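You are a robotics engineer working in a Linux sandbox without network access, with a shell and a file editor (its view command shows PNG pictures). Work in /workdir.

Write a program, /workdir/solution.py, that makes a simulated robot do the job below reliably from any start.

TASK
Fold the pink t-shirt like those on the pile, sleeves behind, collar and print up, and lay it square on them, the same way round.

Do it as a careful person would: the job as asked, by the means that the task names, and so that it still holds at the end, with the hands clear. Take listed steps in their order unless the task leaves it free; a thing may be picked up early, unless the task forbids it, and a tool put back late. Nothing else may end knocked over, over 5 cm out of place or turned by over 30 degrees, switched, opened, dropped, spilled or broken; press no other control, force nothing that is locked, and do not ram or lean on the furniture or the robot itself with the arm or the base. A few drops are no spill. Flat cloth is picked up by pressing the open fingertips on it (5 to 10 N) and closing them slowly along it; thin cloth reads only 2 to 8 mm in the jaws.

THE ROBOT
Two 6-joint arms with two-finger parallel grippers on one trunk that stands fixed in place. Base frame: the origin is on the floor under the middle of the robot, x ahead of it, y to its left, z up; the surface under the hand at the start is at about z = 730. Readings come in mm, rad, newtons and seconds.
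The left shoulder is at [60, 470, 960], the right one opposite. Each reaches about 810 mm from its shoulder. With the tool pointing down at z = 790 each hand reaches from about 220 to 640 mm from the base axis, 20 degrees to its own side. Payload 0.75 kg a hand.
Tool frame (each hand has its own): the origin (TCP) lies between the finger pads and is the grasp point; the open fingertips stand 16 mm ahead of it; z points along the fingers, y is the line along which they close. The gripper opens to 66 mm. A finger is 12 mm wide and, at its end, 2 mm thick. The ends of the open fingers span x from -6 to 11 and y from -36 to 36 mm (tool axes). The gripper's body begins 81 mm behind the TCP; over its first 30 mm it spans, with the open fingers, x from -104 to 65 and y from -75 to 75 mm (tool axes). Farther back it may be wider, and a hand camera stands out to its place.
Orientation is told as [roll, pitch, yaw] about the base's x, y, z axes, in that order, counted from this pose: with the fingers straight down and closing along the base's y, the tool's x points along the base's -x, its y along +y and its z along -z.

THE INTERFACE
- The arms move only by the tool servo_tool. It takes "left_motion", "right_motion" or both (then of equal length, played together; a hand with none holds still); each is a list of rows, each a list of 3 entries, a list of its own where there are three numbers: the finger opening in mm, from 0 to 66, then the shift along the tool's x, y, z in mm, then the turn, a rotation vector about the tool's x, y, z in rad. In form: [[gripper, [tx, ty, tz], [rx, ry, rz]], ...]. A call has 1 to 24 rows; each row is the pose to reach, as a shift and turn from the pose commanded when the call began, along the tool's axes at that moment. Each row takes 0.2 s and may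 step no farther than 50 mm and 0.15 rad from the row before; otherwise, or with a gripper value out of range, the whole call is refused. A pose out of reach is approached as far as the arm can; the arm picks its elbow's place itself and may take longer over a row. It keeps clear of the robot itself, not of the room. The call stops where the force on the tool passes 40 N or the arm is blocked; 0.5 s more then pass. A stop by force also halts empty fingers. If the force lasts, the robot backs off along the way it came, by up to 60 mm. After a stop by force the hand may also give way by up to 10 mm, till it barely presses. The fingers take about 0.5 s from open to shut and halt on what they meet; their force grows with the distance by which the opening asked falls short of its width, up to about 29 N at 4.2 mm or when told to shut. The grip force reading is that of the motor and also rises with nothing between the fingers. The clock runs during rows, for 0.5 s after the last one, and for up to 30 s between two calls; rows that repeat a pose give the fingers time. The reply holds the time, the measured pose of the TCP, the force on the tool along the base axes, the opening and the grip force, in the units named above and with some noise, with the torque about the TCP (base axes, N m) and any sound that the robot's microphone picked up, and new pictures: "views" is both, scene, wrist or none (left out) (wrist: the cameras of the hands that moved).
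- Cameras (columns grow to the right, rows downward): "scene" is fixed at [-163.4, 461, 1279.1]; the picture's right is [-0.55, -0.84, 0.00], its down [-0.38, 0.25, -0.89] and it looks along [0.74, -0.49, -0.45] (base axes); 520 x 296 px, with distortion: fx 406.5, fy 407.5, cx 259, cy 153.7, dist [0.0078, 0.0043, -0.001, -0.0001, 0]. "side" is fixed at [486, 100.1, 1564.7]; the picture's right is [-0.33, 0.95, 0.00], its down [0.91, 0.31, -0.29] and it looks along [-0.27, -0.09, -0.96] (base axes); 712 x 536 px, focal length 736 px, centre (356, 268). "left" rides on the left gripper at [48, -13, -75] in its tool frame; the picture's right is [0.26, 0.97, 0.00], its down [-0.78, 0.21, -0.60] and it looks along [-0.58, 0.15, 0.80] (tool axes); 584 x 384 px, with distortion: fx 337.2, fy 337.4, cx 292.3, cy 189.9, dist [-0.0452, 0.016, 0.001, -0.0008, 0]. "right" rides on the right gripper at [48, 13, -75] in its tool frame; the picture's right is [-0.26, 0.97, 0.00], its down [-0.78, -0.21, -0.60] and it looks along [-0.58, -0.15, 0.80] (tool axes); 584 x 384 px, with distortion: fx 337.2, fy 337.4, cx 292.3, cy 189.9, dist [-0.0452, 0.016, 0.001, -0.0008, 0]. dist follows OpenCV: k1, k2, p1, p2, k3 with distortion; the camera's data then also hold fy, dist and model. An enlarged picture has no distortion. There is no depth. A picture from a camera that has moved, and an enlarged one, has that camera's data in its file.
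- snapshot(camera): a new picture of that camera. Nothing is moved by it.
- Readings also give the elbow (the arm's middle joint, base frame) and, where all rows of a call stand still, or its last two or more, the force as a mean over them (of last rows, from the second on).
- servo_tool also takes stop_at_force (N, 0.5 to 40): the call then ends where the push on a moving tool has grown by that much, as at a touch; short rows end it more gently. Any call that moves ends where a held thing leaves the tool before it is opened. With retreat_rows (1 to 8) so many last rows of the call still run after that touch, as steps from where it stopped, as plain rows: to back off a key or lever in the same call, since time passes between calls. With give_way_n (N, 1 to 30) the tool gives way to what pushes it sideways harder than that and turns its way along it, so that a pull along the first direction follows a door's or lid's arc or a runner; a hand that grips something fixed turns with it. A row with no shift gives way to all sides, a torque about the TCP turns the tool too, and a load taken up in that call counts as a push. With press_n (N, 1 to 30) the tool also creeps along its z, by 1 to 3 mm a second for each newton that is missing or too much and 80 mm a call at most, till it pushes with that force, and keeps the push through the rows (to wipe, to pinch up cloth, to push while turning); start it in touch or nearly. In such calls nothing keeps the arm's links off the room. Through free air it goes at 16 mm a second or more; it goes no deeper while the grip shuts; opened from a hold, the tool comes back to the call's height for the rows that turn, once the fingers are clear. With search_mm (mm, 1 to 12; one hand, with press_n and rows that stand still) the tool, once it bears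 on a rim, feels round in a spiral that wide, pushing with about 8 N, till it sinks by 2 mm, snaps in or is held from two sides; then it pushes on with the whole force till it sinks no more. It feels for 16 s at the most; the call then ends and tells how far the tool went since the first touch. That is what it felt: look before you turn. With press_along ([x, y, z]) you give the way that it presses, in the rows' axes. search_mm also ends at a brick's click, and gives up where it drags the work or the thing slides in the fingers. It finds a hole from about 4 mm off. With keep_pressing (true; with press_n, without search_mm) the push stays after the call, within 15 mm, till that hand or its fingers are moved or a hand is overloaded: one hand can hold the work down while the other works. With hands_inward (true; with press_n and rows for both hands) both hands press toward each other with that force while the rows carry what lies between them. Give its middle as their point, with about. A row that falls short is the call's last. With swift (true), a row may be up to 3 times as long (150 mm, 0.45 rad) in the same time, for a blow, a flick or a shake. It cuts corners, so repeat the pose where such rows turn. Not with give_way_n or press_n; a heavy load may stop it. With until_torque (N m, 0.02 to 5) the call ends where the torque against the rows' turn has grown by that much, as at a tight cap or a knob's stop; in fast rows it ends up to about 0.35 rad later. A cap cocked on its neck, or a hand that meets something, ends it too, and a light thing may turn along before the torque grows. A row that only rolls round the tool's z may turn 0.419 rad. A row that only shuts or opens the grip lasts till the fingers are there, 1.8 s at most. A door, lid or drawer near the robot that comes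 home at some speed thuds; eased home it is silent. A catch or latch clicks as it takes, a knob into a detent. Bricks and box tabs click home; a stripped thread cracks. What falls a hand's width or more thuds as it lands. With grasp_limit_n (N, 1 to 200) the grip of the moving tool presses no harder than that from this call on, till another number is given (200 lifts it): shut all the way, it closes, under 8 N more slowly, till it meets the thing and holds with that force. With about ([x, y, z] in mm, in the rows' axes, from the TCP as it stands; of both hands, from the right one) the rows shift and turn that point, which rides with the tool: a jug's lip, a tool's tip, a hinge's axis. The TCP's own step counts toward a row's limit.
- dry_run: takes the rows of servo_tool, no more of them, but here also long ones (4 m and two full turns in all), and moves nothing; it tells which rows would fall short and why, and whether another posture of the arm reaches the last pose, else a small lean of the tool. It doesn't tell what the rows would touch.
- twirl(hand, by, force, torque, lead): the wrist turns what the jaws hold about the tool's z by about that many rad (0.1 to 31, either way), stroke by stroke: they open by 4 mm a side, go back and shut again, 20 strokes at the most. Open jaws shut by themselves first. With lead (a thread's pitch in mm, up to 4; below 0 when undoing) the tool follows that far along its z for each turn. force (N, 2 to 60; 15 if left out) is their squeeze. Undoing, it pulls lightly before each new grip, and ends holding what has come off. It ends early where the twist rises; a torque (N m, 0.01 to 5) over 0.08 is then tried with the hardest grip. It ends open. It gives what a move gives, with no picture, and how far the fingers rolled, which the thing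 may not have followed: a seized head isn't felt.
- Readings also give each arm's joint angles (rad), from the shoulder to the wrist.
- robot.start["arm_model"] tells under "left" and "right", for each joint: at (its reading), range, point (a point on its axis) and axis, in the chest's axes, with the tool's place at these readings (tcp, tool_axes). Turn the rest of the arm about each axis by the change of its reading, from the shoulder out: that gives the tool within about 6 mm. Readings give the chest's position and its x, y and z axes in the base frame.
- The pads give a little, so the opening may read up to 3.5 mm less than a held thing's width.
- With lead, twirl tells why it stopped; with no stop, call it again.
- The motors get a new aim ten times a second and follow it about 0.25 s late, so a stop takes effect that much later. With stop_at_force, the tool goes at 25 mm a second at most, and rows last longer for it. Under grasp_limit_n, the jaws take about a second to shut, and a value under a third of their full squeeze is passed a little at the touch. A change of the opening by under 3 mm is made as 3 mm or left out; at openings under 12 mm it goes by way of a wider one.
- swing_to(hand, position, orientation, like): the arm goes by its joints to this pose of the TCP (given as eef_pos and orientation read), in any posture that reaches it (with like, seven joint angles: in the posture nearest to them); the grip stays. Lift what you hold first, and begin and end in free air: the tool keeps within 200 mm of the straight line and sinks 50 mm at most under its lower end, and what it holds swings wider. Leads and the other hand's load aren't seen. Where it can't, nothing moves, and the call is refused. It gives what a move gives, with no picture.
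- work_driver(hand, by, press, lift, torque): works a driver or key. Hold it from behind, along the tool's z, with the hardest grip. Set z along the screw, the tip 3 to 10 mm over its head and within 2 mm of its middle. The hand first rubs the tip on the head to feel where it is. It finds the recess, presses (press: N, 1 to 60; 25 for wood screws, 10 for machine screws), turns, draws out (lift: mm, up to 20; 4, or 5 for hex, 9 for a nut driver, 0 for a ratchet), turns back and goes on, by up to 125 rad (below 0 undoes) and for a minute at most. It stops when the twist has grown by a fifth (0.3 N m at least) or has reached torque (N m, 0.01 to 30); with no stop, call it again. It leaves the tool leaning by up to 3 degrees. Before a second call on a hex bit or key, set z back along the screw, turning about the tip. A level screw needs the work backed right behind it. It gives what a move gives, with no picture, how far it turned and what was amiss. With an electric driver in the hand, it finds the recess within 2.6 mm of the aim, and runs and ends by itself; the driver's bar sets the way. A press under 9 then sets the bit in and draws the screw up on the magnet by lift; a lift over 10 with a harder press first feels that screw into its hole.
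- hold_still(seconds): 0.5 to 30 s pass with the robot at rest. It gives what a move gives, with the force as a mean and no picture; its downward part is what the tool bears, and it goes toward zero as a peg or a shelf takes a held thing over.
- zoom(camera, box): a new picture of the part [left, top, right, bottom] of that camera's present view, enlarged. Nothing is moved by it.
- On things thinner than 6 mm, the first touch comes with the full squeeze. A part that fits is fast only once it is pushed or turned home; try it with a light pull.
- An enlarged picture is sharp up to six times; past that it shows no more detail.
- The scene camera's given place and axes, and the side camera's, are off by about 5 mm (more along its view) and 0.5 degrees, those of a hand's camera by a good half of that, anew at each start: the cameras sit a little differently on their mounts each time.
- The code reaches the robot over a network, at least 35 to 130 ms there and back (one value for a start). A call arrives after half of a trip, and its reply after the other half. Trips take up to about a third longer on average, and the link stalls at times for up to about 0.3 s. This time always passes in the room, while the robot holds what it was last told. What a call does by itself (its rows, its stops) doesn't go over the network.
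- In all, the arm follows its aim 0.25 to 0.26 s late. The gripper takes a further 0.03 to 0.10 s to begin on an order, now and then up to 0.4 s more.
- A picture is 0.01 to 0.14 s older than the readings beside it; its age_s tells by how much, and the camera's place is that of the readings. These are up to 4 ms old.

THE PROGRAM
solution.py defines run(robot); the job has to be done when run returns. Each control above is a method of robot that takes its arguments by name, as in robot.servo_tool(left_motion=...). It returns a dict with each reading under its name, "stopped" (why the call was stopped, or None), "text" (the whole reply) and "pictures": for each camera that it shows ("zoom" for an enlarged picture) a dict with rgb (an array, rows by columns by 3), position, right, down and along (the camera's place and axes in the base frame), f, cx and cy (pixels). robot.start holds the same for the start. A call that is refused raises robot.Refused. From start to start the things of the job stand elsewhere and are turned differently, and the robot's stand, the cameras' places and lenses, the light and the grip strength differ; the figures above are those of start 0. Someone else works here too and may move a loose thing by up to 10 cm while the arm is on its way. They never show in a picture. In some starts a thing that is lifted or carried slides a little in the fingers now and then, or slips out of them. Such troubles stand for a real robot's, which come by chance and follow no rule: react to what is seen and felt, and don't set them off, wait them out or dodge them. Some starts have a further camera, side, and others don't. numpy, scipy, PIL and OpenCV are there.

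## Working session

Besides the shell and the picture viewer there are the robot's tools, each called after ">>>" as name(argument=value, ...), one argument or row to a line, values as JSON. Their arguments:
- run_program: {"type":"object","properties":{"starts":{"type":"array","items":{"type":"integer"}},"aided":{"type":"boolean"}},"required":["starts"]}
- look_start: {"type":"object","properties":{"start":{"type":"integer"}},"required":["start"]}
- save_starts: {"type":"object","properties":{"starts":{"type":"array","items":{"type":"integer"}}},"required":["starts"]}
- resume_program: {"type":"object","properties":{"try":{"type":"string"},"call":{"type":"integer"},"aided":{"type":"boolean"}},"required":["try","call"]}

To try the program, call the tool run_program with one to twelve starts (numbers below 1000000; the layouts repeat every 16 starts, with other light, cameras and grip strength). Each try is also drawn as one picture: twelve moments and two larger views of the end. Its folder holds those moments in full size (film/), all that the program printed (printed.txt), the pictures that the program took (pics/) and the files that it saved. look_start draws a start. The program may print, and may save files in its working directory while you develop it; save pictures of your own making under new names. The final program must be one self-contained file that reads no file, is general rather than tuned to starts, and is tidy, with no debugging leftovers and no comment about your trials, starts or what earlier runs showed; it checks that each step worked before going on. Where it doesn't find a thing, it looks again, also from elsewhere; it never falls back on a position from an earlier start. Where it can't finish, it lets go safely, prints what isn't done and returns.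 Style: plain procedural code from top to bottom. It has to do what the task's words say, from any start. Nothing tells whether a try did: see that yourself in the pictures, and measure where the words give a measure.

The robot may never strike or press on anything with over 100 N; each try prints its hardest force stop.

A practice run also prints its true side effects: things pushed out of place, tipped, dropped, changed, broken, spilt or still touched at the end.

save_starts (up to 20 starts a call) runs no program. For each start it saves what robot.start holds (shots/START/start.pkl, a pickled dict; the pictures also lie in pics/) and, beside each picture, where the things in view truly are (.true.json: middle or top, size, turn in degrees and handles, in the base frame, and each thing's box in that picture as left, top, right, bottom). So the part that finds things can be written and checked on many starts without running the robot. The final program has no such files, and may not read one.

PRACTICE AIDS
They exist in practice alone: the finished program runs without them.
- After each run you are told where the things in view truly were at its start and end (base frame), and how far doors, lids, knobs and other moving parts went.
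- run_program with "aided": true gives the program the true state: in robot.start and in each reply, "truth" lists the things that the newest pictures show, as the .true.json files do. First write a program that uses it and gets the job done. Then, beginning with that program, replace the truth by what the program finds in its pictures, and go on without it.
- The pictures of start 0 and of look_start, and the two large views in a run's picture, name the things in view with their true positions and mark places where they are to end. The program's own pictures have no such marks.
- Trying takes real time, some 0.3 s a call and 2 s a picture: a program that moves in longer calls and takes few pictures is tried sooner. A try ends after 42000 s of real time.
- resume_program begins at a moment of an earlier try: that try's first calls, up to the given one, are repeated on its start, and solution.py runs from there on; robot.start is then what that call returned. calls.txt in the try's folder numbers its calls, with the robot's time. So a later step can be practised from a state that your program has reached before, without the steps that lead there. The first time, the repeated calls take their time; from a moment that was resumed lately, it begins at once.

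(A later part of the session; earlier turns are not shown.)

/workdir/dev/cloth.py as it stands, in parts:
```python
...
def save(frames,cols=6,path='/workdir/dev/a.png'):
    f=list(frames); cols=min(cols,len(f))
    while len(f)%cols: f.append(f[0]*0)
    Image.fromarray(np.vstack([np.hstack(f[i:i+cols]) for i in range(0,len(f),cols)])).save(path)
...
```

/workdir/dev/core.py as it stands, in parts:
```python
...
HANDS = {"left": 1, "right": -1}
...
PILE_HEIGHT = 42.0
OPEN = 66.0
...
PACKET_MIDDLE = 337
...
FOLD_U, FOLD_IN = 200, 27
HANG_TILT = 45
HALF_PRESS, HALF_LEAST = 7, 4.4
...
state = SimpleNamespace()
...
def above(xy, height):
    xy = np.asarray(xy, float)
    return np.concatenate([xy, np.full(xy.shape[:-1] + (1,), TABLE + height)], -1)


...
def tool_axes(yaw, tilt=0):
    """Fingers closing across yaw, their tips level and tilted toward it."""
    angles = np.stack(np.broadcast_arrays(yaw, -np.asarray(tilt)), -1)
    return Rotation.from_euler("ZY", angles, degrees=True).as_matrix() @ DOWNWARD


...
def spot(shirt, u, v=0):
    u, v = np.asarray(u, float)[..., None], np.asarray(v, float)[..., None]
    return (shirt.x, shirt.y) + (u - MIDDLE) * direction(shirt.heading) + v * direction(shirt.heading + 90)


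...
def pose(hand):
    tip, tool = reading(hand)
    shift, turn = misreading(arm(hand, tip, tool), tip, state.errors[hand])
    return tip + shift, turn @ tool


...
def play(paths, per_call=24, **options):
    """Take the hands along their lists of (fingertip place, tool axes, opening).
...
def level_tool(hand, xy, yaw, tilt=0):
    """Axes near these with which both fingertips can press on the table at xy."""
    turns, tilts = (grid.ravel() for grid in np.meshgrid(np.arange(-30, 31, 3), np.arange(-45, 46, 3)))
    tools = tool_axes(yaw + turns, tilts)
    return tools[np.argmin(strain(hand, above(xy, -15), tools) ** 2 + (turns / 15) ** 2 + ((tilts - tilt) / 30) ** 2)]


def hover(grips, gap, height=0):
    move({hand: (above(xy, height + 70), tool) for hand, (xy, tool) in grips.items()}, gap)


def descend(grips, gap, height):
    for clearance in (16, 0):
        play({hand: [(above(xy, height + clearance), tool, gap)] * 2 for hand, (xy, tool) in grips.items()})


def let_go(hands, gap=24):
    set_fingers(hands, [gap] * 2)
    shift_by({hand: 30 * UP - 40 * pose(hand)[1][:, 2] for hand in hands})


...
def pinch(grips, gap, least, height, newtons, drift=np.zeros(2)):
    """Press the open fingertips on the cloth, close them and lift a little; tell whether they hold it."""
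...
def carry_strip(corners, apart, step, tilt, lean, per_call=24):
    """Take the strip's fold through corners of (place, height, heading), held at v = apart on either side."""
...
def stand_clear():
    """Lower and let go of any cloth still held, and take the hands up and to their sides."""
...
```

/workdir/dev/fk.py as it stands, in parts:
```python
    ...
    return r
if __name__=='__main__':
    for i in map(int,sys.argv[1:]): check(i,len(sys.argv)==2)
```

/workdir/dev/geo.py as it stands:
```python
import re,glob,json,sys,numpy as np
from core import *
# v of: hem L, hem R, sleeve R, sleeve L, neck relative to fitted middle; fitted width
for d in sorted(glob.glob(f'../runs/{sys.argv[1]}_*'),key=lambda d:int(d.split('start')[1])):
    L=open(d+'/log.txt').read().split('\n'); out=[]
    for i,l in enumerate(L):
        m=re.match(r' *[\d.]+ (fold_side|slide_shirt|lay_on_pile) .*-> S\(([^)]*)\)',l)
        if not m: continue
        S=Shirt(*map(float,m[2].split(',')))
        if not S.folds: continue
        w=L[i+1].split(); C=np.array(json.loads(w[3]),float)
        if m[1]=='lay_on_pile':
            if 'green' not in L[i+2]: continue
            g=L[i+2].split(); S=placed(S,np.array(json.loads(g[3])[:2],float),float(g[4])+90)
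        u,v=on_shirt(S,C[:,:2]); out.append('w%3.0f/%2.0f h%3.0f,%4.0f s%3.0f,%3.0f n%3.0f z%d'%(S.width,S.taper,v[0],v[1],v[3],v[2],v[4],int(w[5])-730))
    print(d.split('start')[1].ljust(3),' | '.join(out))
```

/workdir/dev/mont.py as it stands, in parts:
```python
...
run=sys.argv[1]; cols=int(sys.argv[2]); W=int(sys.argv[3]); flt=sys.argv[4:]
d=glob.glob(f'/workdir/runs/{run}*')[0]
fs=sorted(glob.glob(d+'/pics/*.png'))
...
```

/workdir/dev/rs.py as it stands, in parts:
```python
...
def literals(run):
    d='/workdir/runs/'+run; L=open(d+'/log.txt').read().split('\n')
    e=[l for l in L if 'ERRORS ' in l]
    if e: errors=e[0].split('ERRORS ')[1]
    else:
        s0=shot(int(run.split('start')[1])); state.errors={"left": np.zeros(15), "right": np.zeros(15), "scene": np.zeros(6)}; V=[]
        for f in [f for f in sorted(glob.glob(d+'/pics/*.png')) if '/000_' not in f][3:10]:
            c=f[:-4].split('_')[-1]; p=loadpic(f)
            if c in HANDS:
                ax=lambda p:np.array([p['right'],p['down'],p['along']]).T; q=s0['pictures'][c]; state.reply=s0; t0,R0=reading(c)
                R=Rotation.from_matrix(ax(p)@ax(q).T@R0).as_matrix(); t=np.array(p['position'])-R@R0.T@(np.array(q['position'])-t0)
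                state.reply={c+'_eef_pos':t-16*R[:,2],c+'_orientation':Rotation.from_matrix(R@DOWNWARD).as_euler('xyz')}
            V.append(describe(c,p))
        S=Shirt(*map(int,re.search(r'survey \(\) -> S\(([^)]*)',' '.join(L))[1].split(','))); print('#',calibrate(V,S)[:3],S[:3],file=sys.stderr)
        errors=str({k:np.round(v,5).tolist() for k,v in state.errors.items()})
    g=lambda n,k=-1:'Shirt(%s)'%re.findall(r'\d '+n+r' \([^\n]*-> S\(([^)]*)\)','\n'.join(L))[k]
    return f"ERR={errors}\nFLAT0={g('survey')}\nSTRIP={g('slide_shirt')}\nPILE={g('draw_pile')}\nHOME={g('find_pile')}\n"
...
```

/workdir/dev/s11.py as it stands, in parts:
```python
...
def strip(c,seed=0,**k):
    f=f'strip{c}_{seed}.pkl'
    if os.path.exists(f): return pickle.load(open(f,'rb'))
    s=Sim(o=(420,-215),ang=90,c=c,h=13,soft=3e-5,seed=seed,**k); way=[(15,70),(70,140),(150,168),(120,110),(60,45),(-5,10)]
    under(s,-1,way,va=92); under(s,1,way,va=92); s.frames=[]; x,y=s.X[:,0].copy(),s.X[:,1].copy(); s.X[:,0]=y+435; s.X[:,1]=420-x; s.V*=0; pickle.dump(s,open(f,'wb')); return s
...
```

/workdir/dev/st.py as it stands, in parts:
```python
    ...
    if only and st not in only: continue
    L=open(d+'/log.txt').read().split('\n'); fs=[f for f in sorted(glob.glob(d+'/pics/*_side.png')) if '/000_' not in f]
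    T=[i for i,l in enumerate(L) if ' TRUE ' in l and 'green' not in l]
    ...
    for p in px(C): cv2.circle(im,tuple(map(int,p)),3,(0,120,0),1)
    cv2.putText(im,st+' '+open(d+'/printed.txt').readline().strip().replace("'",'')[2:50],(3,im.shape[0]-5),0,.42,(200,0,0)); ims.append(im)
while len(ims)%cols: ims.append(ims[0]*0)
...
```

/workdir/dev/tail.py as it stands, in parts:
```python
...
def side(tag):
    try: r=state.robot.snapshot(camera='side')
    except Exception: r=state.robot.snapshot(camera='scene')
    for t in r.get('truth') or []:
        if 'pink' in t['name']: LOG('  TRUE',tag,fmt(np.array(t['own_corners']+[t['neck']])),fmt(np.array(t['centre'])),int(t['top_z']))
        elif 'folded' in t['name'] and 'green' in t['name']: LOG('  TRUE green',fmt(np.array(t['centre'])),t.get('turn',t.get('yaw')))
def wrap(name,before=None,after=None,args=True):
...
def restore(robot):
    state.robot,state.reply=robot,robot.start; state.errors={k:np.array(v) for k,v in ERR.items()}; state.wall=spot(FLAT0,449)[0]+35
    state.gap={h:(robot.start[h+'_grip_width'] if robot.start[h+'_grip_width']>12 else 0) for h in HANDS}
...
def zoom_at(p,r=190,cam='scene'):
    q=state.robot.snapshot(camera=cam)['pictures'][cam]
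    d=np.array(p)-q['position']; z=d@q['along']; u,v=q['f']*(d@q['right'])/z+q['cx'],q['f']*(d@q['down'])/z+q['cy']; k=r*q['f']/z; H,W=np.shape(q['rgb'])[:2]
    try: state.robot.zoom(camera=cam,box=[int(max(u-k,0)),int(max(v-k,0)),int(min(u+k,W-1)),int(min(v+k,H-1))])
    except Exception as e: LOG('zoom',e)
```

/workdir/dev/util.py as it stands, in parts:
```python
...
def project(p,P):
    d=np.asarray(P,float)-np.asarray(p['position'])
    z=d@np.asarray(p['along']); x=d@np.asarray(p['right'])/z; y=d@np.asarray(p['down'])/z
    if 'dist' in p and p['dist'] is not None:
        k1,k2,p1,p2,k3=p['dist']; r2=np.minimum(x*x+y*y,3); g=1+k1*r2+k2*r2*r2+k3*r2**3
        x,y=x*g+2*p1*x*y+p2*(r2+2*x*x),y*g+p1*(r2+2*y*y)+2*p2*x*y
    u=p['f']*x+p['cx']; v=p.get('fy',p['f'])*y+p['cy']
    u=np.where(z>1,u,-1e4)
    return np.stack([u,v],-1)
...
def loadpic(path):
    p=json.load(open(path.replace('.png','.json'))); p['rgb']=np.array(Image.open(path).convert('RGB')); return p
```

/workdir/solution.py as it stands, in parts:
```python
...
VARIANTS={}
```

>>> run_program(
  starts=[16,17,18,20,22,24,25,26,27,28,29,31],
  aided=true,
)

```text
start 16: the program ran to its end; ended at 157 s after 145 calls; force stops 0; side effects: none; picture: runs/017_start16/film.png
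truly, at the start (base frame, mm): stencilled pink t-shirt middle [451.0, 90.0, 732.0], its own corners (two of the hem, then the upper outer ends) [[248.0, 291.0, 732.0], [196.0, -38.0, 732.0], [525.0, -177.0, 733.0], [604.0, 321.0, 733.0]], the middle of its top edge [651.0, 58.0, 732.0], 100% lying open
truly, at the end (base frame, mm): stencilled pink t-shirt middle [415.0, -323.0, 786.0], its own corners (two of the hem, then the upper outer ends) [[480.0, -269.0, 776.0], [482.0, -363.0, 774.0], [473.0, -301.0, 782.0], [467.0, -322.0, 772.0]], the middle of its top edge [538.0, -345.0, 773.0], 31% lying open; folded green t-shirt middle [443.0, -331.0, 761.0], turned -92.0 degrees; folded yellow t-shirt middle [453.0, -329.0, 740.0], turned -95.0 degrees; shut orange tin middle [308.0, -608.0, 740.0], turned -110.0 degrees; shut green tin middle [357.0, -675.0, 740.0], turned -85.0 degrees; shut purple tin middle [250.0, -670.0, 740.0], turned -78.0 degrees
L 0 {}
t 156.9

start 17: the program ran to its end; ended at 175 s after 148 calls; force stops 0; side effects: none; picture: runs/017_start17/film.png
truly, at the start (base frame, mm): stencilled pink t-shirt middle [463.0, 142.0, 732.0], its own corners (two of the hem, then the upper outer ends) [[226.0, 301.0, 732.0], [237.0, -32.0, 732.0], [586.0, -106.0, 733.0], [569.0, 398.0, 733.0]], the middle of its top edge [666.0, 149.0, 732.0], 100% lying open; folded green t-shirt middle [475.0, -314.0, 761.0], turned -61.0 degrees; folded yellow t-shirt middle [481.0, -309.0, 740.0], turned -64.0 degrees
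truly, at the end (base frame, mm): stencilled pink t-shirt middle [451.0, -313.0, 788.0], its own corners (two of the hem, then the upper outer ends) [[470.0, -256.0, 775.0], [508.0, -333.0, 777.0], [518.0, -271.0, 773.0], [464.0, -301.0, 772.0]], the middle of its top edge [556.0, -250.0, 774.0], 31% lying open; folded green t-shirt middle [470.0, -307.0, 761.0], turned -60.0 degrees; folded yellow t-shirt middle [476.0, -302.0, 740.0], turned -63.0 degrees; shut orange tin middle [358.0, -608.0, 740.0], turned -110.0 degrees; shut purple tin middle [300.0, -670.0, 740.0], turned -78.0 degrees; shut green tin middle [407.0, -675.0, 740.0], turned -85.0 degrees
L 1 {}
t 174.7

start 18: the program ran to its end; ended at 181 s after 151 calls; force stops 0; side effects: none; picture: runs/017_start18/film.png
truly, at the start (base frame, mm): stencilled pink t-shirt middle [446.0, -35.0, 732.0], its own corners (two of the hem, then the upper outer ends) [[213.0, 130.0, 732.0], [216.0, -203.0, 732.0], [563.0, -286.0, 733.0], [559.0, 218.0, 733.0]], the middle of its top edge [649.0, -34.0, 732.0], 100% lying open; folded green t-shirt middle [422.0, -545.0, 761.0], turned -60.0 degrees; folded yellow t-shirt middle [428.0, -540.0, 740.0], turned -62.0 degrees
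truly, at the end (base frame, mm): stencilled pink t-shirt middle [420.0, -547.0, 788.0], its own corners (two of the hem, then the upper outer ends) [[450.0, -451.0, 777.0], [513.0, -565.0, 775.0], [464.0, -521.0, 775.0], [447.0, -507.0, 784.0]], the middle of its top edge [527.0, -494.0, 774.0], 32% lying open; folded green t-shirt middle [438.0, -535.0, 761.0], turned -61.0 degrees; folded yellow t-shirt middle [445.0, -530.0, 740.0], turned -64.0 degrees
L 2 {}
t 180.5

start 20: the program ran to its end; ended at 173 s after 147 calls; force stops 0; side effects: none; picture: runs/017_start20/film.png
truly, at the start (base frame, mm): stencilled pink t-shirt middle [428.0, 103.0, 732.0], its own corners (two of the hem, then the upper outer ends) [[196.0, 269.0, 732.0], [197.0, -64.0, 732.0], [544.0, -149.0, 733.0], [542.0, 356.0, 733.0]], the middle of its top edge [631.0, 104.0, 732.0], 100% lying open; folded green t-shirt middle [378.0, -385.0, 761.0], turned -91.0 degrees; folded yellow t-shirt middle [388.0, -383.0, 740.0], turned -93.0 degrees
truly, at the end (base frame, mm): stencilled pink t-shirt middle [367.0, -392.0, 788.0], its own corners (two of the hem, then the upper outer ends) [[427.0, -348.0, 775.0], [441.0, -448.0, 774.0], [427.0, -362.0, 782.0], [399.0, -370.0, 772.0]], the middle of its top edge [492.0, -423.0, 773.0], 30% lying open; folded green t-shirt middle [402.0, -395.0, 761.0], turned -94.0 degrees; folded yellow t-shirt middle [412.0, -396.0, 740.0], turned -97.0 degrees; shut orange tin middle [308.0, -658.0, 740.0], turned -110.0 degrees
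L 4 {}
t 173.3

start 22: the program ran to its end; ended at 161 s after 148 calls; force stops 0; side effects: none; picture: runs/017_start22/film.png
truly, at the start (base frame, mm): stencilled pink t-shirt middle [465.0, 115.0, 732.0], its own corners (two of the hem, then the upper outer ends) [[226.0, 271.0, 732.0], [242.0, -62.0, 732.0], [592.0, -131.0, 733.0], [568.0, 373.0, 733.0]], the middle of its top edge [668.0, 125.0, 732.0], 100% lying open; folded green t-shirt middle [398.0, -393.0, 761.0], turned -101.0 degrees; folded yellow t-shirt middle [407.0, -395.0, 740.0], turned -104.0 degrees
truly, at the end (base frame, mm): stencilled pink t-shirt middle [379.0, -387.0, 784.0], its own corners (two of the hem, then the upper outer ends) [[450.0, -337.0, 776.0], [424.0, -486.0, 778.0], [444.0, -382.0, 781.0], [439.0, -393.0, 775.0]], the middle of its top edge [494.0, -431.0, 773.0], 32% lying open; folded green t-shirt middle [401.0, -394.0, 761.0], turned -103.0 degrees; folded yellow t-shirt middle [412.0, -392.0, 740.0], turned -104.0 degrees; shut orange tin middle [308.0, -658.0, 740.0], turned -110.0 degrees
L 6 {}
t 161.0

start 24: the program ran to its end; ended at 187 s after 166 calls; force stops 0; side effects: none; picture: runs/017_start24/film.png
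truly, at the start (base frame, mm): stencilled pink t-shirt middle [417.0, -122.0, 732.0], its own corners (two of the hem, then the upper outer ends) [[180.0, 37.0, 732.0], [191.0, -295.0, 732.0], [540.0, -370.0, 733.0], [522.0, 134.0, 732.0]], the middle of its top edge [620.0, -115.0, 732.0], 100% lying open; folded green t-shirt middle [430.0, -580.0, 761.0], turned -84.0 degrees; folded yellow t-shirt middle [442.0, -571.0, 740.0], turned -87.0 degrees
truly, at the end (base frame, mm): stencilled pink t-shirt middle [411.0, -571.0, 786.0], its own corners (two of the hem, then the upper outer ends) [[473.0, -513.0, 775.0], [472.0, -645.0, 775.0], [485.0, -565.0, 773.0], [478.0, -555.0, 773.0]], the middle of its top edge [537.0, -576.0, 773.0], 31% lying open; folded yellow t-shirt middle [450.0, -567.0, 740.0], turned -88.0 degrees
L 8 {}
t 186.8

start 25: the program ran to its end; ended at 181 s after 156 calls; force stops 0; side effects: none; picture: runs/017_start25/film.png
truly, at the start (base frame, mm): stencilled pink t-shirt middle [440.0, 121.0, 732.0], its own corners (two of the hem, then the upper outer ends) [[242.0, 326.0, 732.0], [183.0, -2.0, 732.0], [508.0, -148.0, 733.0], [598.0, 349.0, 733.0]], the middle of its top edge [640.0, 85.0, 732.0], 100% lying open; folded green t-shirt middle [495.0, -423.0, 761.0], turned -115.0 degrees; folded yellow t-shirt middle [504.0, -419.0, 740.0], turned -118.0 degrees
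truly, at the end (base frame, mm): stencilled pink t-shirt middle [480.0, -415.0, 785.0], its own corners (two of the hem, then the upper outer ends) [[557.0, -381.0, 775.0], [541.0, -467.0, 779.0], [533.0, -389.0, 791.0], [538.0, -435.0, 773.0]], the middle of its top edge [596.0, -452.0, 774.0], 30% lying open; folded green t-shirt middle [512.0, -428.0, 761.0], turned -100.0 degrees; folded yellow t-shirt middle [522.0, -430.0, 740.0], turned -102.0 degrees; shut orange tin middle [308.0, -658.0, 740.0], turned -110.0 degrees
L 9 {}
t 180.7

start 26: the program ran to its end; ended at 168 s after 145 calls; force stops 0; side effects: none; picture: runs/017_start26/film.png
truly, at the start (base frame, mm): stencilled pink t-shirt middle [424.0, 167.0, 732.0], its own corners (two of the hem, then the upper outer ends) [[194.0, 335.0, 732.0], [191.0, 2.0, 732.0], [537.0, -86.0, 733.0], [541.0, 418.0, 733.0]], the middle of its top edge [627.0, 166.0, 732.0], 100% lying open; folded green t-shirt middle [399.0, -294.0, 761.0], turned -107.0 degrees; folded yellow t-shirt middle [408.0, -292.0, 740.0], turned -110.0 degrees
truly, at the end (base frame, mm): stencilled pink t-shirt middle [370.0, -295.0, 786.0], its own corners (two of the hem, then the upper outer ends) [[446.0, -273.0, 777.0], [441.0, -357.0, 776.0], [431.0, -283.0, 796.0], [409.0, -279.0, 785.0]], the middle of its top edge [483.0, -326.0, 773.0], 30% lying open; folded green t-shirt middle [393.0, -301.0, 761.0], turned -100.0 degrees; folded yellow t-shirt middle [404.0, -303.0, 740.0], turned -103.0 degrees; shut orange tin middle [308.0, -608.0, 740.0], turned -110.0 degrees; shut green tin middle [357.0, -675.0, 740.0], turned -85.0 degrees; shut purple tin middle [250.0, -670.0, 740.0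], turned -78.0 degrees
L 10 {}
t 167.3

start 27: the program ran to its end; ended at 203 s after 177 calls; force stops 0; side effects: none; picture: runs/017_start27/film.png
truly, at the start (base frame, mm): stencilled pink t-shirt middle [464.0, -64.0, 732.0], its own corners (two of the hem, then the upper outer ends) [[233.0, 103.0, 732.0], [232.0, -230.0, 732.0], [578.0, -317.0, 733.0], [579.0, 188.0, 733.0]], the middle of its top edge [667.0, -64.0, 732.0], 100% lying open
truly, at the end (base frame, mm): stencilled pink t-shirt middle [439.0, -502.0, 789.0], its own corners (two of the hem, then the upper outer ends) [[516.0, -446.0, 773.0], [495.0, -559.0, 773.0], [520.0, -477.0, 782.0], [465.0, -512.0, 776.0]], the middle of its top edge [574.0, -495.0, 772.0], 29% lying open; folded green t-shirt middle [460.0, -507.0, 761.0], turned -89.0 degrees; folded yellow t-shirt middle [471.0, -503.0, 740.0], turned -91.0 degrees
L 11 {}
t 203.0

start 28: the program ran to its end; ended at 190 s after 164 calls; force stops 0; side effects: none; picture: runs/017_start28/film.png
truly, at the start (base frame, mm): stencilled pink t-shirt middle [481.0, 138.0, 732.0], its own corners (two of the hem, then the upper outer ends) [[270.0, 330.0, 732.0], [232.0, -1.0, 732.0], [567.0, -125.0, 733.0], [623.0, 376.0, 733.0]], the middle of its top edge [683.0, 116.0, 732.0], 100% lying open
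truly, at the end (base frame, mm): stencilled pink t-shirt middle [533.0, -381.0, 789.0], its own corners (two of the hem, then the upper outer ends) [[597.0, -333.0, 773.0], [584.0, -435.0, 774.0], [593.0, -370.0, 777.0], [585.0, -347.0, 772.0]], the middle of its top edge [648.0, -423.0, 774.0], 29% lying open; folded green t-shirt middle [559.0, -394.0, 761.0], turned -100.0 degrees; folded yellow t-shirt middle [559.0, -398.0, 740.0], turned -99.0 degrees; shut orange tin middle [358.0, -658.0, 740.0], turned -110.0 degrees
L 12 {}
t 189.4

start 29: the program ran to its end; ended at 205 s after 166 calls; force stops 0; side effects: none; picture: runs/017_start29/film.png
truly, at the start (base frame, mm): stencilled pink t-shirt middle [499.0, -105.0, 732.0], its own corners (two of the hem, then the upper outer ends) [[305.0, 104.0, 732.0], [239.0, -223.0, 732.0], [562.0, -375.0, 733.0], [661.0, 120.0, 733.0]], the middle of its top edge [698.0, -145.0, 732.0], 100% lying open; folded green t-shirt middle [475.0, -528.0, 761.0], turned -60.0 degrees; folded yellow t-shirt middle [481.0, -523.0, 740.0], turned -63.0 degrees
truly, at the end (base frame, mm): stencilled pink t-shirt middle [454.0, -544.0, 784.0], its own corners (two of the hem, then the upper outer ends) [[484.0, -433.0, 769.0], [541.0, -573.0, 774.0], [496.0, -508.0, 784.0], [504.0, -487.0, 773.0]], the middle of its top edge [571.0, -503.0, 773.0], 32% lying open; folded yellow t-shirt middle [481.0, -531.0, 740.0], turned -63.0 degrees
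L 13 {}
t 204.9

start 31: the program ran to its end; ended at 160 s after 147 calls; force stops 0; side effects: none; picture: runs/017_start31/film.png
truly, at the start (base frame, mm): stencilled pink t-shirt middle [453.0, 49.0, 732.0], its own corners (two of the hem, then the upper outer ends) [[213.0, 203.0, 732.0], [231.0, -130.0, 732.0], [582.0, -196.0, 733.0], [554.0, 308.0, 733.0]], the middle of its top edge [656.0, 61.0, 732.0], 100% lying open
truly, at the end (base frame, mm): stencilled pink t-shirt middle [423.0, -470.0, 785.0], its own corners (two of the hem, then the upper outer ends) [[467.0, -390.0, 781.0], [510.0, -522.0, 780.0], [487.0, -446.0, 779.0], [465.0, -455.0, 776.0]], the middle of its top edge [545.0, -462.0, 773.0], 31% lying open; folded green t-shirt middle [455.0, -467.0, 761.0], turned -79.0 degrees; folded yellow t-shirt middle [466.0, -455.0, 740.0], turned -82.0 degrees; shut orange tin middle [308.0, -708.0, 740.0], turned -110.0 degrees
L 15 {}
t 159.6
```

```bash
cd /workdir/dev; rm -f a.png; python st.py 017 stand_clear 4 440; python geo.py 017 | cut -c1-200
```

```text
16  w 77/-0 h 36,-167 s-35,-253 n -4 z25 | w 87/-6 h 45, -37 s-32, 51 n  3 z31 | w 83/ 3 h 15, -31 s-37, 38 n -3 z30 | w 90/33 h 65, -29 s 12, 33 n -8 z81
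17  w 80/ 5 h 84,-171 s-49,-259 n -6 z26 | w 90/ 1 h 94, -56 s-55, 43 n -4 z28 | w 88/ 7 h 68, -47 s-56, 42 n -6 z32 | w 92/ 5 h 44, -41 s  8,  8 n  6 z88
18  w 80/-2 h 50,-169 s-36,-256 n -3 z26 | w 91/-5 h 53, -35 s-38, 26 n  3 z33 | w 94/-1 h 44, -31 s-40, 25 n -6 z31 | w 92/25 h 70, -62 s 21,  0 n -7 z83
20  w 78/-5 h 35,-170 s 20,-257 n-13 z29 | w 90/-1 h 35, -47 s 24, 44 n -4 z31 | w 90/-1 h 26, -42 s 25, 44 n  2 z31 | w 89/25 h 48, -51 s 24, 34 n-23 z88
22  w 79/ 1 h 47,-172 s-34,-258 n-12 z24 | w 93/-3 h 47, -48 s-46, 50 n -3 z25 | w 94/-4 h 47, -42 s-43, 54 n -0 z23 | w 98/28 h 69, -84 s 10, 22 n-15 z77
24  w 80/-2 h 57,-170 s-51,-261 n-14 z27 | w 89/-5 h 51, -56 s-54, 48 n -7 z31 | w 88/-0 h 33, -39 s-52, 47 n -6 z25 | w 83/47 h 61, -70 s 19,  8 n -7 z87
25  w 81/ 2 h 29,-177 s-40,-261 n-15 z24 | w 90/-5 h 37, -55 s-52, 42 n -5 z29 | w 87/ 1 h 27, -38 s-49, 46 n -1 z28 | w 89/25 h 53, -33 s -3, 42 n-10 z82
26  w 81/-2 h 59,-172 s -6,-255 n -9 z26 | w 90/-3 h 64, -41 s -1, 32 n  6 z34 | w 89/ 2 h 33, -35 s -4, 30 n  3 z32 | w 95/13 h 38, -46 s 25, 26 n -8 z81
27  w 74/-3 h 34,-177 s-51,-260 n-13 z27 | w 77/-16 h 43, -37 s-48, 21 n 17 z39 | w 77/ 6 h 18,  -9 s-45, 22 n  8 z35 | w 80/26 h 59, -52 s -5, 29 n  9 z92
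28  w 73/-4 h 62,-171 s 62,-258 n-12 z39 | w 88/ 0 h 68, -29 s 69, 49 n  0 z35 | w 86/ 9 h 35, -13 s 65, 45 n -7 z31 | w 87/27 h 70, -37 s 50, 29 n-12 z93
29  w 75/-8 h 30,-177 s-53,-259 n-11 z26 | w 89/-4 h 36, -50 s-52, 30 n  5 z32 | w 90/ 2 h 30, -38 s-46, 34 n  4 z29 | w 91/31 h 94, -58 s 35, 20 n -9 z89
31  w 80/-5 h 38,-175 s-45,-264 n-20 z26 | w 89/-6 h 45, -51 s-47, 36 n -8 z31 | w 90/-2 h 37, -43 s-39, 42 n -5 z29 | w 95/28 h 74, -64 s 11, 16 n-13 z82
```

View /workdir/dev/a.png

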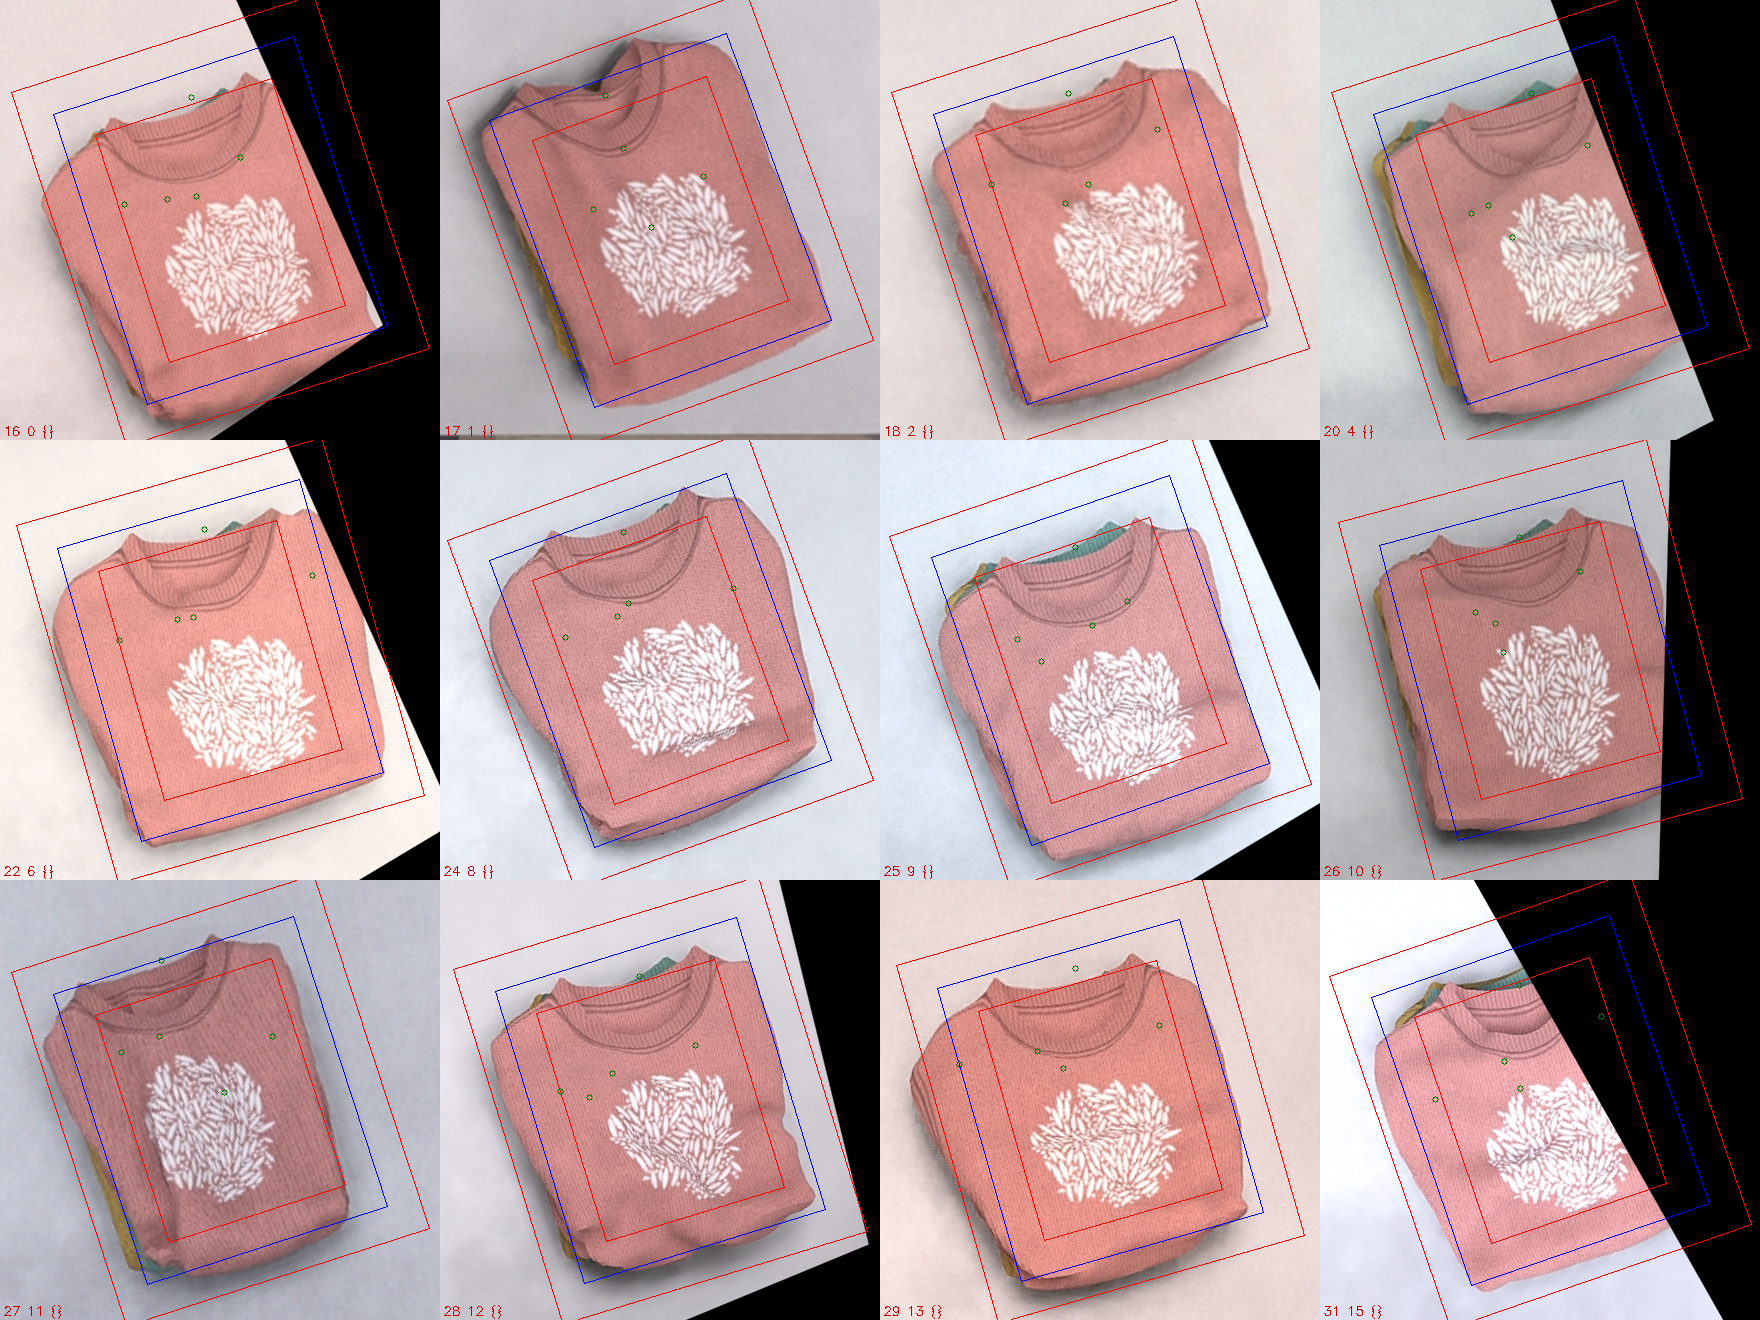

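```bash
cd /workdir/dev; cat > me.py <<'E'
# me.py RUN[,RUN..] [stage[:n]] -> packet measures in the pile's frame from the side camera; a.png with upright views
import sys,glob,re,json,numpy as np,cv2
from util import *
from scipy import ndimage
def frames(d,stage):
    L=open(d+'/log.txt').read().split('\n'); fs=[f for f in sorted(glob.glob(d+'/pics/*_side.png')) if '/000_' not in f]
    T=[i for i,l in enumerate(L) if ' TRUE ' in l and 'green' not in l]; g=None
    for k,i in enumerate(T):
        if 'TRUE green' in L[i+1]: v=L[i+1].split(); g=np.array(json.loads(v[3])[:2],float),float(v[4])+90
        w=L[i].split()
        if re.fullmatch(stage,w[2]) and k<len(fs) and g: yield w[2],fs[k],g,np.array(json.loads(w[3]),float),int(w[5])
def measure(f,g,C,top,z=786):
    p=loadpic(f); a=np.radians(g[1]); E=np.array([[np.cos(a),np.sin(a)],[-np.sin(a),np.cos(a)]])
    U,V=np.meshgrid(np.arange(150,-151,-1.),np.arange(150,-151,-1.),indexing='ij'); P=np.dstack([g[0]+np.dstack([U,V])@E,0*U+z])-p['position']
    D=P@p['along']; X,Y=p['f']*(P@p['right'])/D+p['cx'],p['f']*(P@p['down'])/D+p['cy']
    im=cv2.remap(np.array(p['rgb'],np.uint8),X.astype('f4'),Y.astype('f4'),cv2.INTER_LINEAR); ok=im.sum(2)>0
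    r=cv2.GaussianBlur(im.astype('f4'),(0,0),1)+4; red,yel=np.log(r[...,0]/r[...,1]),np.log(r[...,1]/r[...,2]); rim=ok&((abs(U)>142)|(abs(V)>142))
    red-=np.median(red[rim]); yel-=np.median(yel[rim]); m=(red-1.3*np.maximum(yel-.04,0)>.15)&ok
    lab,n=ndimage.label(m); m=ndimage.binary_fill_holes(lab==1+np.argmax(np.bincount(lab.ravel())[1:])); cut=(ndimage.binary_dilation(m,iterations=3)&~ok).any()
    rows=[i for i in range(301) if m[i].sum()>120]; Lf=np.array([V[i][m[i]].max() for i in rows]); Rt=np.array([V[i][m[i]].min() for i in rows]); W=Lf-Rt
    near,far=U[m].min(),U[m].max(); bw=Lf.max()-Rt.min(); n=(C[4,:2]-g[0])@E.T
    txt='size %3.0fx%3.0f w %3.0f/%3.0f/%3.0f edges L%+3.0f R%+3.0f N%+3.0f F%+3.0f out %2.0f,%2.0f fill %.2f neck %3.0f,%3.0f h%d%s'%(bw,far-near,W[-30],np.median(W),W.max(),Lf.max()-94.5,-Rt.min()-94.5,-near-114.5,far-114.5,Lf.max()-np.median(Lf),np.median(Rt)-Rt.min(),m.sum()/bw/(far-near),*n,top-772,' CUT'*int(cut))
    for k,col in((0,(0,0,255)),(25,(255,0,0))): cv2.rectangle(im,(int(55.5-k),int(35.5-k)),(int(244.5+k),int(264.5+k)),col,1)
    return txt,im
if __name__=='__main__':
    stage,*nth=(sys.argv[2] if len(sys.argv)>2 else 'stand_clear:0').split(':'); ims=[]
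    for run in sys.argv[1].split(','):
        for d in sorted(glob.glob(f'/workdir/runs/{run}*'),key=lambda d:int(d.split('start')[1])):
            F=list(frames(d,stage)); F=[F[int(nth[0])]] if nth and F else F
            for tag,f,g,C,top in F:
                t,im=measure(f,g,C,top); nm=d.split('/')[-1].replace('start',''); note=open(d+'/printed.txt').readline().strip().replace("'",'').split('{')[-1][:-1][:44]
                print(nm,'' if nth else tag,t,note); cv2.putText(im,nm+' '+('' if nth else tag),(3,296),0,.42,(200,0,0)); ims.append(im)
    c=min(6,len(ims))
    while len(ims)%c: ims.append(ims[0]*0)
    Image.fromarray(np.vstack([np.hstack(ims[i:i+c]) for i in range(0,len(ims),c)])).save('/workdir/dev/a.png')
E
python me.py 017; grep -h "pinch\|lean\|carry" ../runs/017_start{17,24,22}/log.txt | grep -v "TRUE" | cut -c1-110 | head -0; for s in 17 24 22 29; do echo == $s; awk '/draw_pile/{f=1} /lay_on_pile/{f=0} f' ../runs/017_start$s/log.txt | grep "    \. " | sed 's/F\[[^]]*\]//g' | cut -c1-80 | awk '{printf "%s | ", $0} END{print ""}' | sed 's/  */ /g' | tr '|' '\n' | tail -20 | head -13; done
```

```text
017_16  size 214x239 w 185/197/200 edges L+28 R -4 N+24 F-14 out 12, 8 fill 0.84 neck  94, -8 h39 CUT 
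017_17  size 208x264 w 190/191/203 edges L+12 R +8 N+16 F+18 out 13, 5 fill 0.87 neck 102,  6 h46 
017_18  size 229x234 w 204/209/225 edges L+12 R+28 N+10 F -4 out  7,13 fill 0.86 neck  98, -7 h41 
017_20  size 178x245 w 170/167/171 edges L +6 R-18 N+24 F -8 out  6, 6 fill 0.86 neck  93,-23 h46 CUT 
017_22  size 230x235 w 203/214/227 edges L+20 R+20 N +8 F -2 out  9, 8 fill 0.86 neck  98,-15 h35 CUT 
017_24  size 230x243 w 185/204/230 edges L+20 R+20 N +8 F +6 out 15,11 fill 0.83 neck 100, -7 h45 
017_25  size 216x236 w 188/201/215 edges L+18 R+10 N+24 F-16 out  8, 7 fill 0.86 neck  87,-10 h40 
017_26  size 213x237 w 183/196/209 edges L+14 R+10 N+10 F -2 out  5,11 fill 0.84 neck  93, -8 h39 CUT 
017_27  size 195x246 w 159/176/195 edges L+20 R-14 N+10 F +6 out 15, 4 fill 0.85 neck 113,  9 h50 
017_28  size 211x232 w 182/197/210 edges L+18 R +4 N +6 F -4 out  8, 7 fill 0.85 neck  94,-12 h51 
017_29  size 233x243 w 181/214/232 edges L+40 R +4 N+16 F -2 out 17, 3 fill 0.82 neck 100, -9 h47 
017_31  size 176x233 w 154/148/155 edges L+20 R-32 N+12 F -8 out  4,28 fill 0.62 neck  87,-13 h40 CUT 
== 17
 115.8 . 3 l[381,159,763]w50.1/0 r[407,42,765]w50.1/0 
 116.8 . 2 l[383,161,748]w50.1/0 r[407,42,749]w50.1/0 
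 118.1 . 3 P l[382,161,739]w50.1/0 r[406,41,739]w50.1/0 
 119.4 . 3 P l[382,161,738]w49.9/0 r[409,44,737]w49.9/0 
 127.8 . 11 P l[385,159,739]w7.8/9 r[414,47,737]w8.1/10 
 129.2 . 3 l[380,163,758]w7.5/9 r[408,39,744]w6.8/6 
 130.9 . 5 l[380,158,861]w7.5/9 r[407,38,861]w6.8/6 
 135.1 . 16 l[491,-42,1053]w7.5/8 r[527,-170,1060]w6.8/7 
 136.5 . 2 l[482,-55,1036]w7.5/9 r[525,-174,1029]w6.8/7 
 137.6 . 2 l[462,-60,1007]w7.5/9 r[505,-181,1016]w6.8/7 
 138.6 . 2 l[445,-65,996]w7.5/9 r[488,-186,998]w6.8/7 
 139.6 . 2 l[430,-71,978]w7.5/9 r[470,-190,978]w6.8/6 
 140.4 . 1 l[425,-71,972]w7.5/9 r[465,-191,973]w6.8/7 
== 24
 125.9 . 3 l[397,156,765]w49.5/0 r[427,42,766]w49.7/0 
 126.9 . 2 l[395,160,745]w49.5/0 r[426,41,752]w49.7/0 
 128.1 . 3 P l[398,157,742]w49.5/0 r[426,40,741]w49.7/0 
 129.3 . 3 P l[398,157,742]w49.5/0 r[427,42,739]w49.7/0 
 132.9 . 11 P l[403,156,742]w4.6/26 r[430,45,739]w5.7/24 
 134.1 . 3 l[397,160,761]w4.4/26 r[424,38,745]w5.7/24 
 135.9 . 5 l[397,159,860]w4.4/26 r[424,39,859]w5.7/24 
 139.7 . 15 l[491,-25,1054]w4.4/26 r[525,-158,1060]w5.5/24 
 141.1 . 2 l[481,-40,1037]w4.4/26 r[525,-158,1031]w5.5/24 
 142.3 . 2 l[462,-44,1005]w4.4/26 r[502,-162,1015]w5.5/23 
 143.3 . 2 l[444,-50,997]w4.4/26 r[486,-167,999]w5.5/23 
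 144.3 . 2 l[428,-54,977]w4.4/26 r[469,-172,977]w5.5/23 
 145.1 . 1 l[426,-54,975]w4.4/26 r[464,-173,972]w5.5/24 
== 22
 107.5 . 11 P l[391,168,742]w4.3/32 r[420,40,743]w6.5/25 
 109.1 . 4 P l[391,168,742]w49.3/0 r[420,40,743]w6.5/25 
 110.2 . 3 P l[392,167,741]w49.3/0 r[420,40,743]w6.5/24 
 113.9 . 11 P l[393,166,742]w7.9/4 r[420,40,743]w6.5/24 stopped in row 8 (lef 
 115.5 . 3 P l[396,164,742]w5.0/33 r[420,40,744]w6.5/25 
 116.6 . 3 l[392,169,760]w5.0/33 r[419,39,766]w6.5/24 
 118.3 . 5 l[389,168,861]w4.7/33 r[415,35,859]w6.5/25 
 122.3 . 16 l[501,-45,1053]w4.7/33 r[531,-187,1063]w6.5/24 
 123.6 . 2 l[492,-56,1026]w4.7/33 r[528,-187,1028]w6.5/24 
 124.6 . 2 l[473,-60,1015]w4.7/33 r[509,-194,1018]w6.5/24 
 125.6 . 2 l[452,-63,999]w4.7/32 r[491,-198,999]w6.5/24 
 126.6 . 2 l[438,-69,978]w4.7/33 r[473,-200,977]w6.5/24 
 127.3 . 1 l[435,-67,971]w4.7/33 r[467,-201,972]w6.5/24 
== 29
 135.5 . 2 l[389,166,747]w50.0/0 r[416,40,747]w49.6/0 
 136.8 . 3 P l[391,164,742]w49.8/0 r[415,39,737]w49.5/0 
 138.1 . 3 P l[392,164,742]w49.8/0 r[417,41,736]w49.5/0 
 141.3 . 11 P l[396,162,742]w13.4/2 r[418,45,737]w13.9/2 stopped in row 7 (ri 
 148.6 . 4 P l[396,160,741]w5.5/4 r[422,48,736]w7.3/9 
 149.8 . 3 l[392,165,761]w5.4/4 r[417,42,742]w7.2/9 
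 151.7 . 5 l[388,163,860]w5.4/4 r[416,37,860]w7.2/9 
 155.8 . 16 l[506,-37,1053]w5.2/3 r[532,-175,1062]w7.1/8 
 157.2 . 2 l[493,-49,1023]w5.2/4 r[530,-175,1027]w7.1/8 
 158.2 . 2 l[473,-50,1018]w5.2/4 r[507,-178,1019]w7.1/8 
 159.3 . 2 l[455,-57,997]w5.2/4 r[491,-182,998]w7.1/8 
 160.3 . 2 l[439,-60,977]w5.2/4 r[473,-186,977]w7.1/8 
 161.3 . 1 l[434,-62,973]w5.2/4 r[469,-187,972]w7.1/8 
```

```bash
cd /workdir/dev; cat > mk.sh <<'E'
#!/bin/bash
# mk.sh RUN_startN xfile "dict(...)" : builds a resume program
[ -f st_$1.py ] || python rs.py $1 > st_$1.py
(cat core.py tail.py st_$1.py $2; echo "V=$3"; echo "globals().update(V); VARIANTS={k:V for k in range(-1,16)}") > ../solution.py
E
chmod +x mk.sh
cat > x2.py <<'E'
PEEL=0; SPREAD=2; SQ=0; PEEK=False
def peek():
    if PEEK: c=(pose('left')[0]+pose('right')[0])/2; zoom_at(c-[0,0,min(120,c[2]-790)])
def square(pile,along,v,z,tilt=12):
    g={h:(spot(pile,PACKET_MIDDLE+along,s*140),tool_axes(pile.heading-s*90,tilt)) for h,s in HANDS.items()}
    hover(g,OPEN,PILE_HEIGHT); descend(g,OPEN,z)
    for w in (115,v,v): play({h:[(above(spot(pile,PACKET_MIDDLE+along,s*w),z),g[h][1],OPEN)]*2 for h,s in HANDS.items()})
    side('sq_in')
    play({h:[(above(spot(pile,PACKET_MIDDLE+along,s*w),zz),g[h][1],OPEN) for w,zz in ((v+15,z+3),(v+35,z+15),(v+40,z+50))] for h,s in HANDS.items()})
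def resumed(robot):
    restore(robot); state.pile=pile=PILE; shirt=STRIP; state.top='green'; gap=50
    apart = max(shirt.width - FOLD_IN, 50)
    places = {hand: spot(shirt, FOLD_U, s * apart) for hand, s in HANDS.items()}
    grips = {hand: (xy, level_tool(hand, xy, shirt.heading - HANDS[hand] * 90, 30)) for hand, xy in places.items()}
    hover(grips, gap); pinch(grips, gap, HALF_LEAST, shirt.height, HALF_PRESS); apart+=SPREAD-2
    at=lambda du,z:(spot(shirt,FOLD_U+du),z,shirt.heading)
    top, landed, low, down = ((spot(pile, PACKET_MIDDLE + along), PILE_HEIGHT + height, pile.heading) for along, height in ((135, 280), (65, 200), (-70, 50), (-96, 18)))
    carry_strip([at(0,20),at(PEEL*.6,130)],apart,30,36,4); peek()
    carry_strip([at(PEEL*.6,130),at(PEEL,220),at(PEEL*.8,300),at(PEEL*.6,327),top],apart,30,HANG_TILT,12); peek()
    carry_strip([top, landed], apart, 15, HANG_TILT, 12, per_call=2)
    carry_strip([landed, low, down], apart, 24, 33, 14, per_call=4)
    let_go(HANDS); stand_clear()
    if SQ: square(pile,*SQ); stand_clear()
E
for s in 24 22 29 18; do t=$(grep "draw_pile" ../runs/017_start$s/log.txt | grep -v TRUE | awk '{print $1}'); echo $s $t $(grep " $t s" ../runs/017_start$s/calls.txt | tail -1); done
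./mk.sh 017_start24 x2.py "dict(PEEL=190,PEEK=True,SQ=(40,92,36))"; cat st_017_start24.py | tail -5
```

```text
24 121.0 114 121.0 s servo_tool
22 96.7 95 96.7 s servo_tool
29 129.0 113 129.0 s servo_tool
18 111.8 101 111.8 s snapshot
FLAT0=Shirt(407,-123,2,0,89,0,-50,2)
STRIP=Shirt(435,104,13,2,88,-0,-50,10)
PILE=Shirt(282,-171,19,2,89,0,225,34)
HOME=Shirt(315,-589,5,2,89,0,225,34)
```

>>> resume_program(
  try="017_start24",
  call=114,
  aided=true,
)

```text
start 24: the program ran to its end; ended at 172 s after 43 calls; force stops 0; side effects: shirt pile was pushed out of place; picture: runs/018_start24/film.png
truly, at the start (base frame, mm): stencilled pink t-shirt middle [417.0, -122.0, 732.0], its own corners (two of the hem, then the upper outer ends) [[180.0, 37.0, 732.0], [191.0, -295.0, 732.0], [540.0, -370.0, 733.0], [522.0, 134.0, 732.0]], the middle of its top edge [620.0, -115.0, 732.0], 100% lying open; folded green t-shirt middle [430.0, -580.0, 761.0], turned -84.0 degrees; folded yellow t-shirt middle [442.0, -571.0, 740.0], turned -87.0 degrees
truly, at the end (base frame, mm): stencilled pink t-shirt middle [373.0, -141.0, 787.0], its own corners (two of the hem, then the upper outer ends) [[427.0, -52.0, 774.0], [458.0, -193.0, 781.0], [432.0, -106.0, 773.0], [413.0, -139.0, 777.0]], the middle of its top edge [489.0, -101.0, 773.0], 30% lying open; folded green t-shirt middle [390.0, -137.0, 761.0], turned -70.0 degrees; folded yellow t-shirt middle [398.0, -128.0, 740.0], turned -72.0 degrees
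L 4 {'PEEL': 190, 'PEEK': True, 'SQ': (40, 92, 36)}
t 172.2
```

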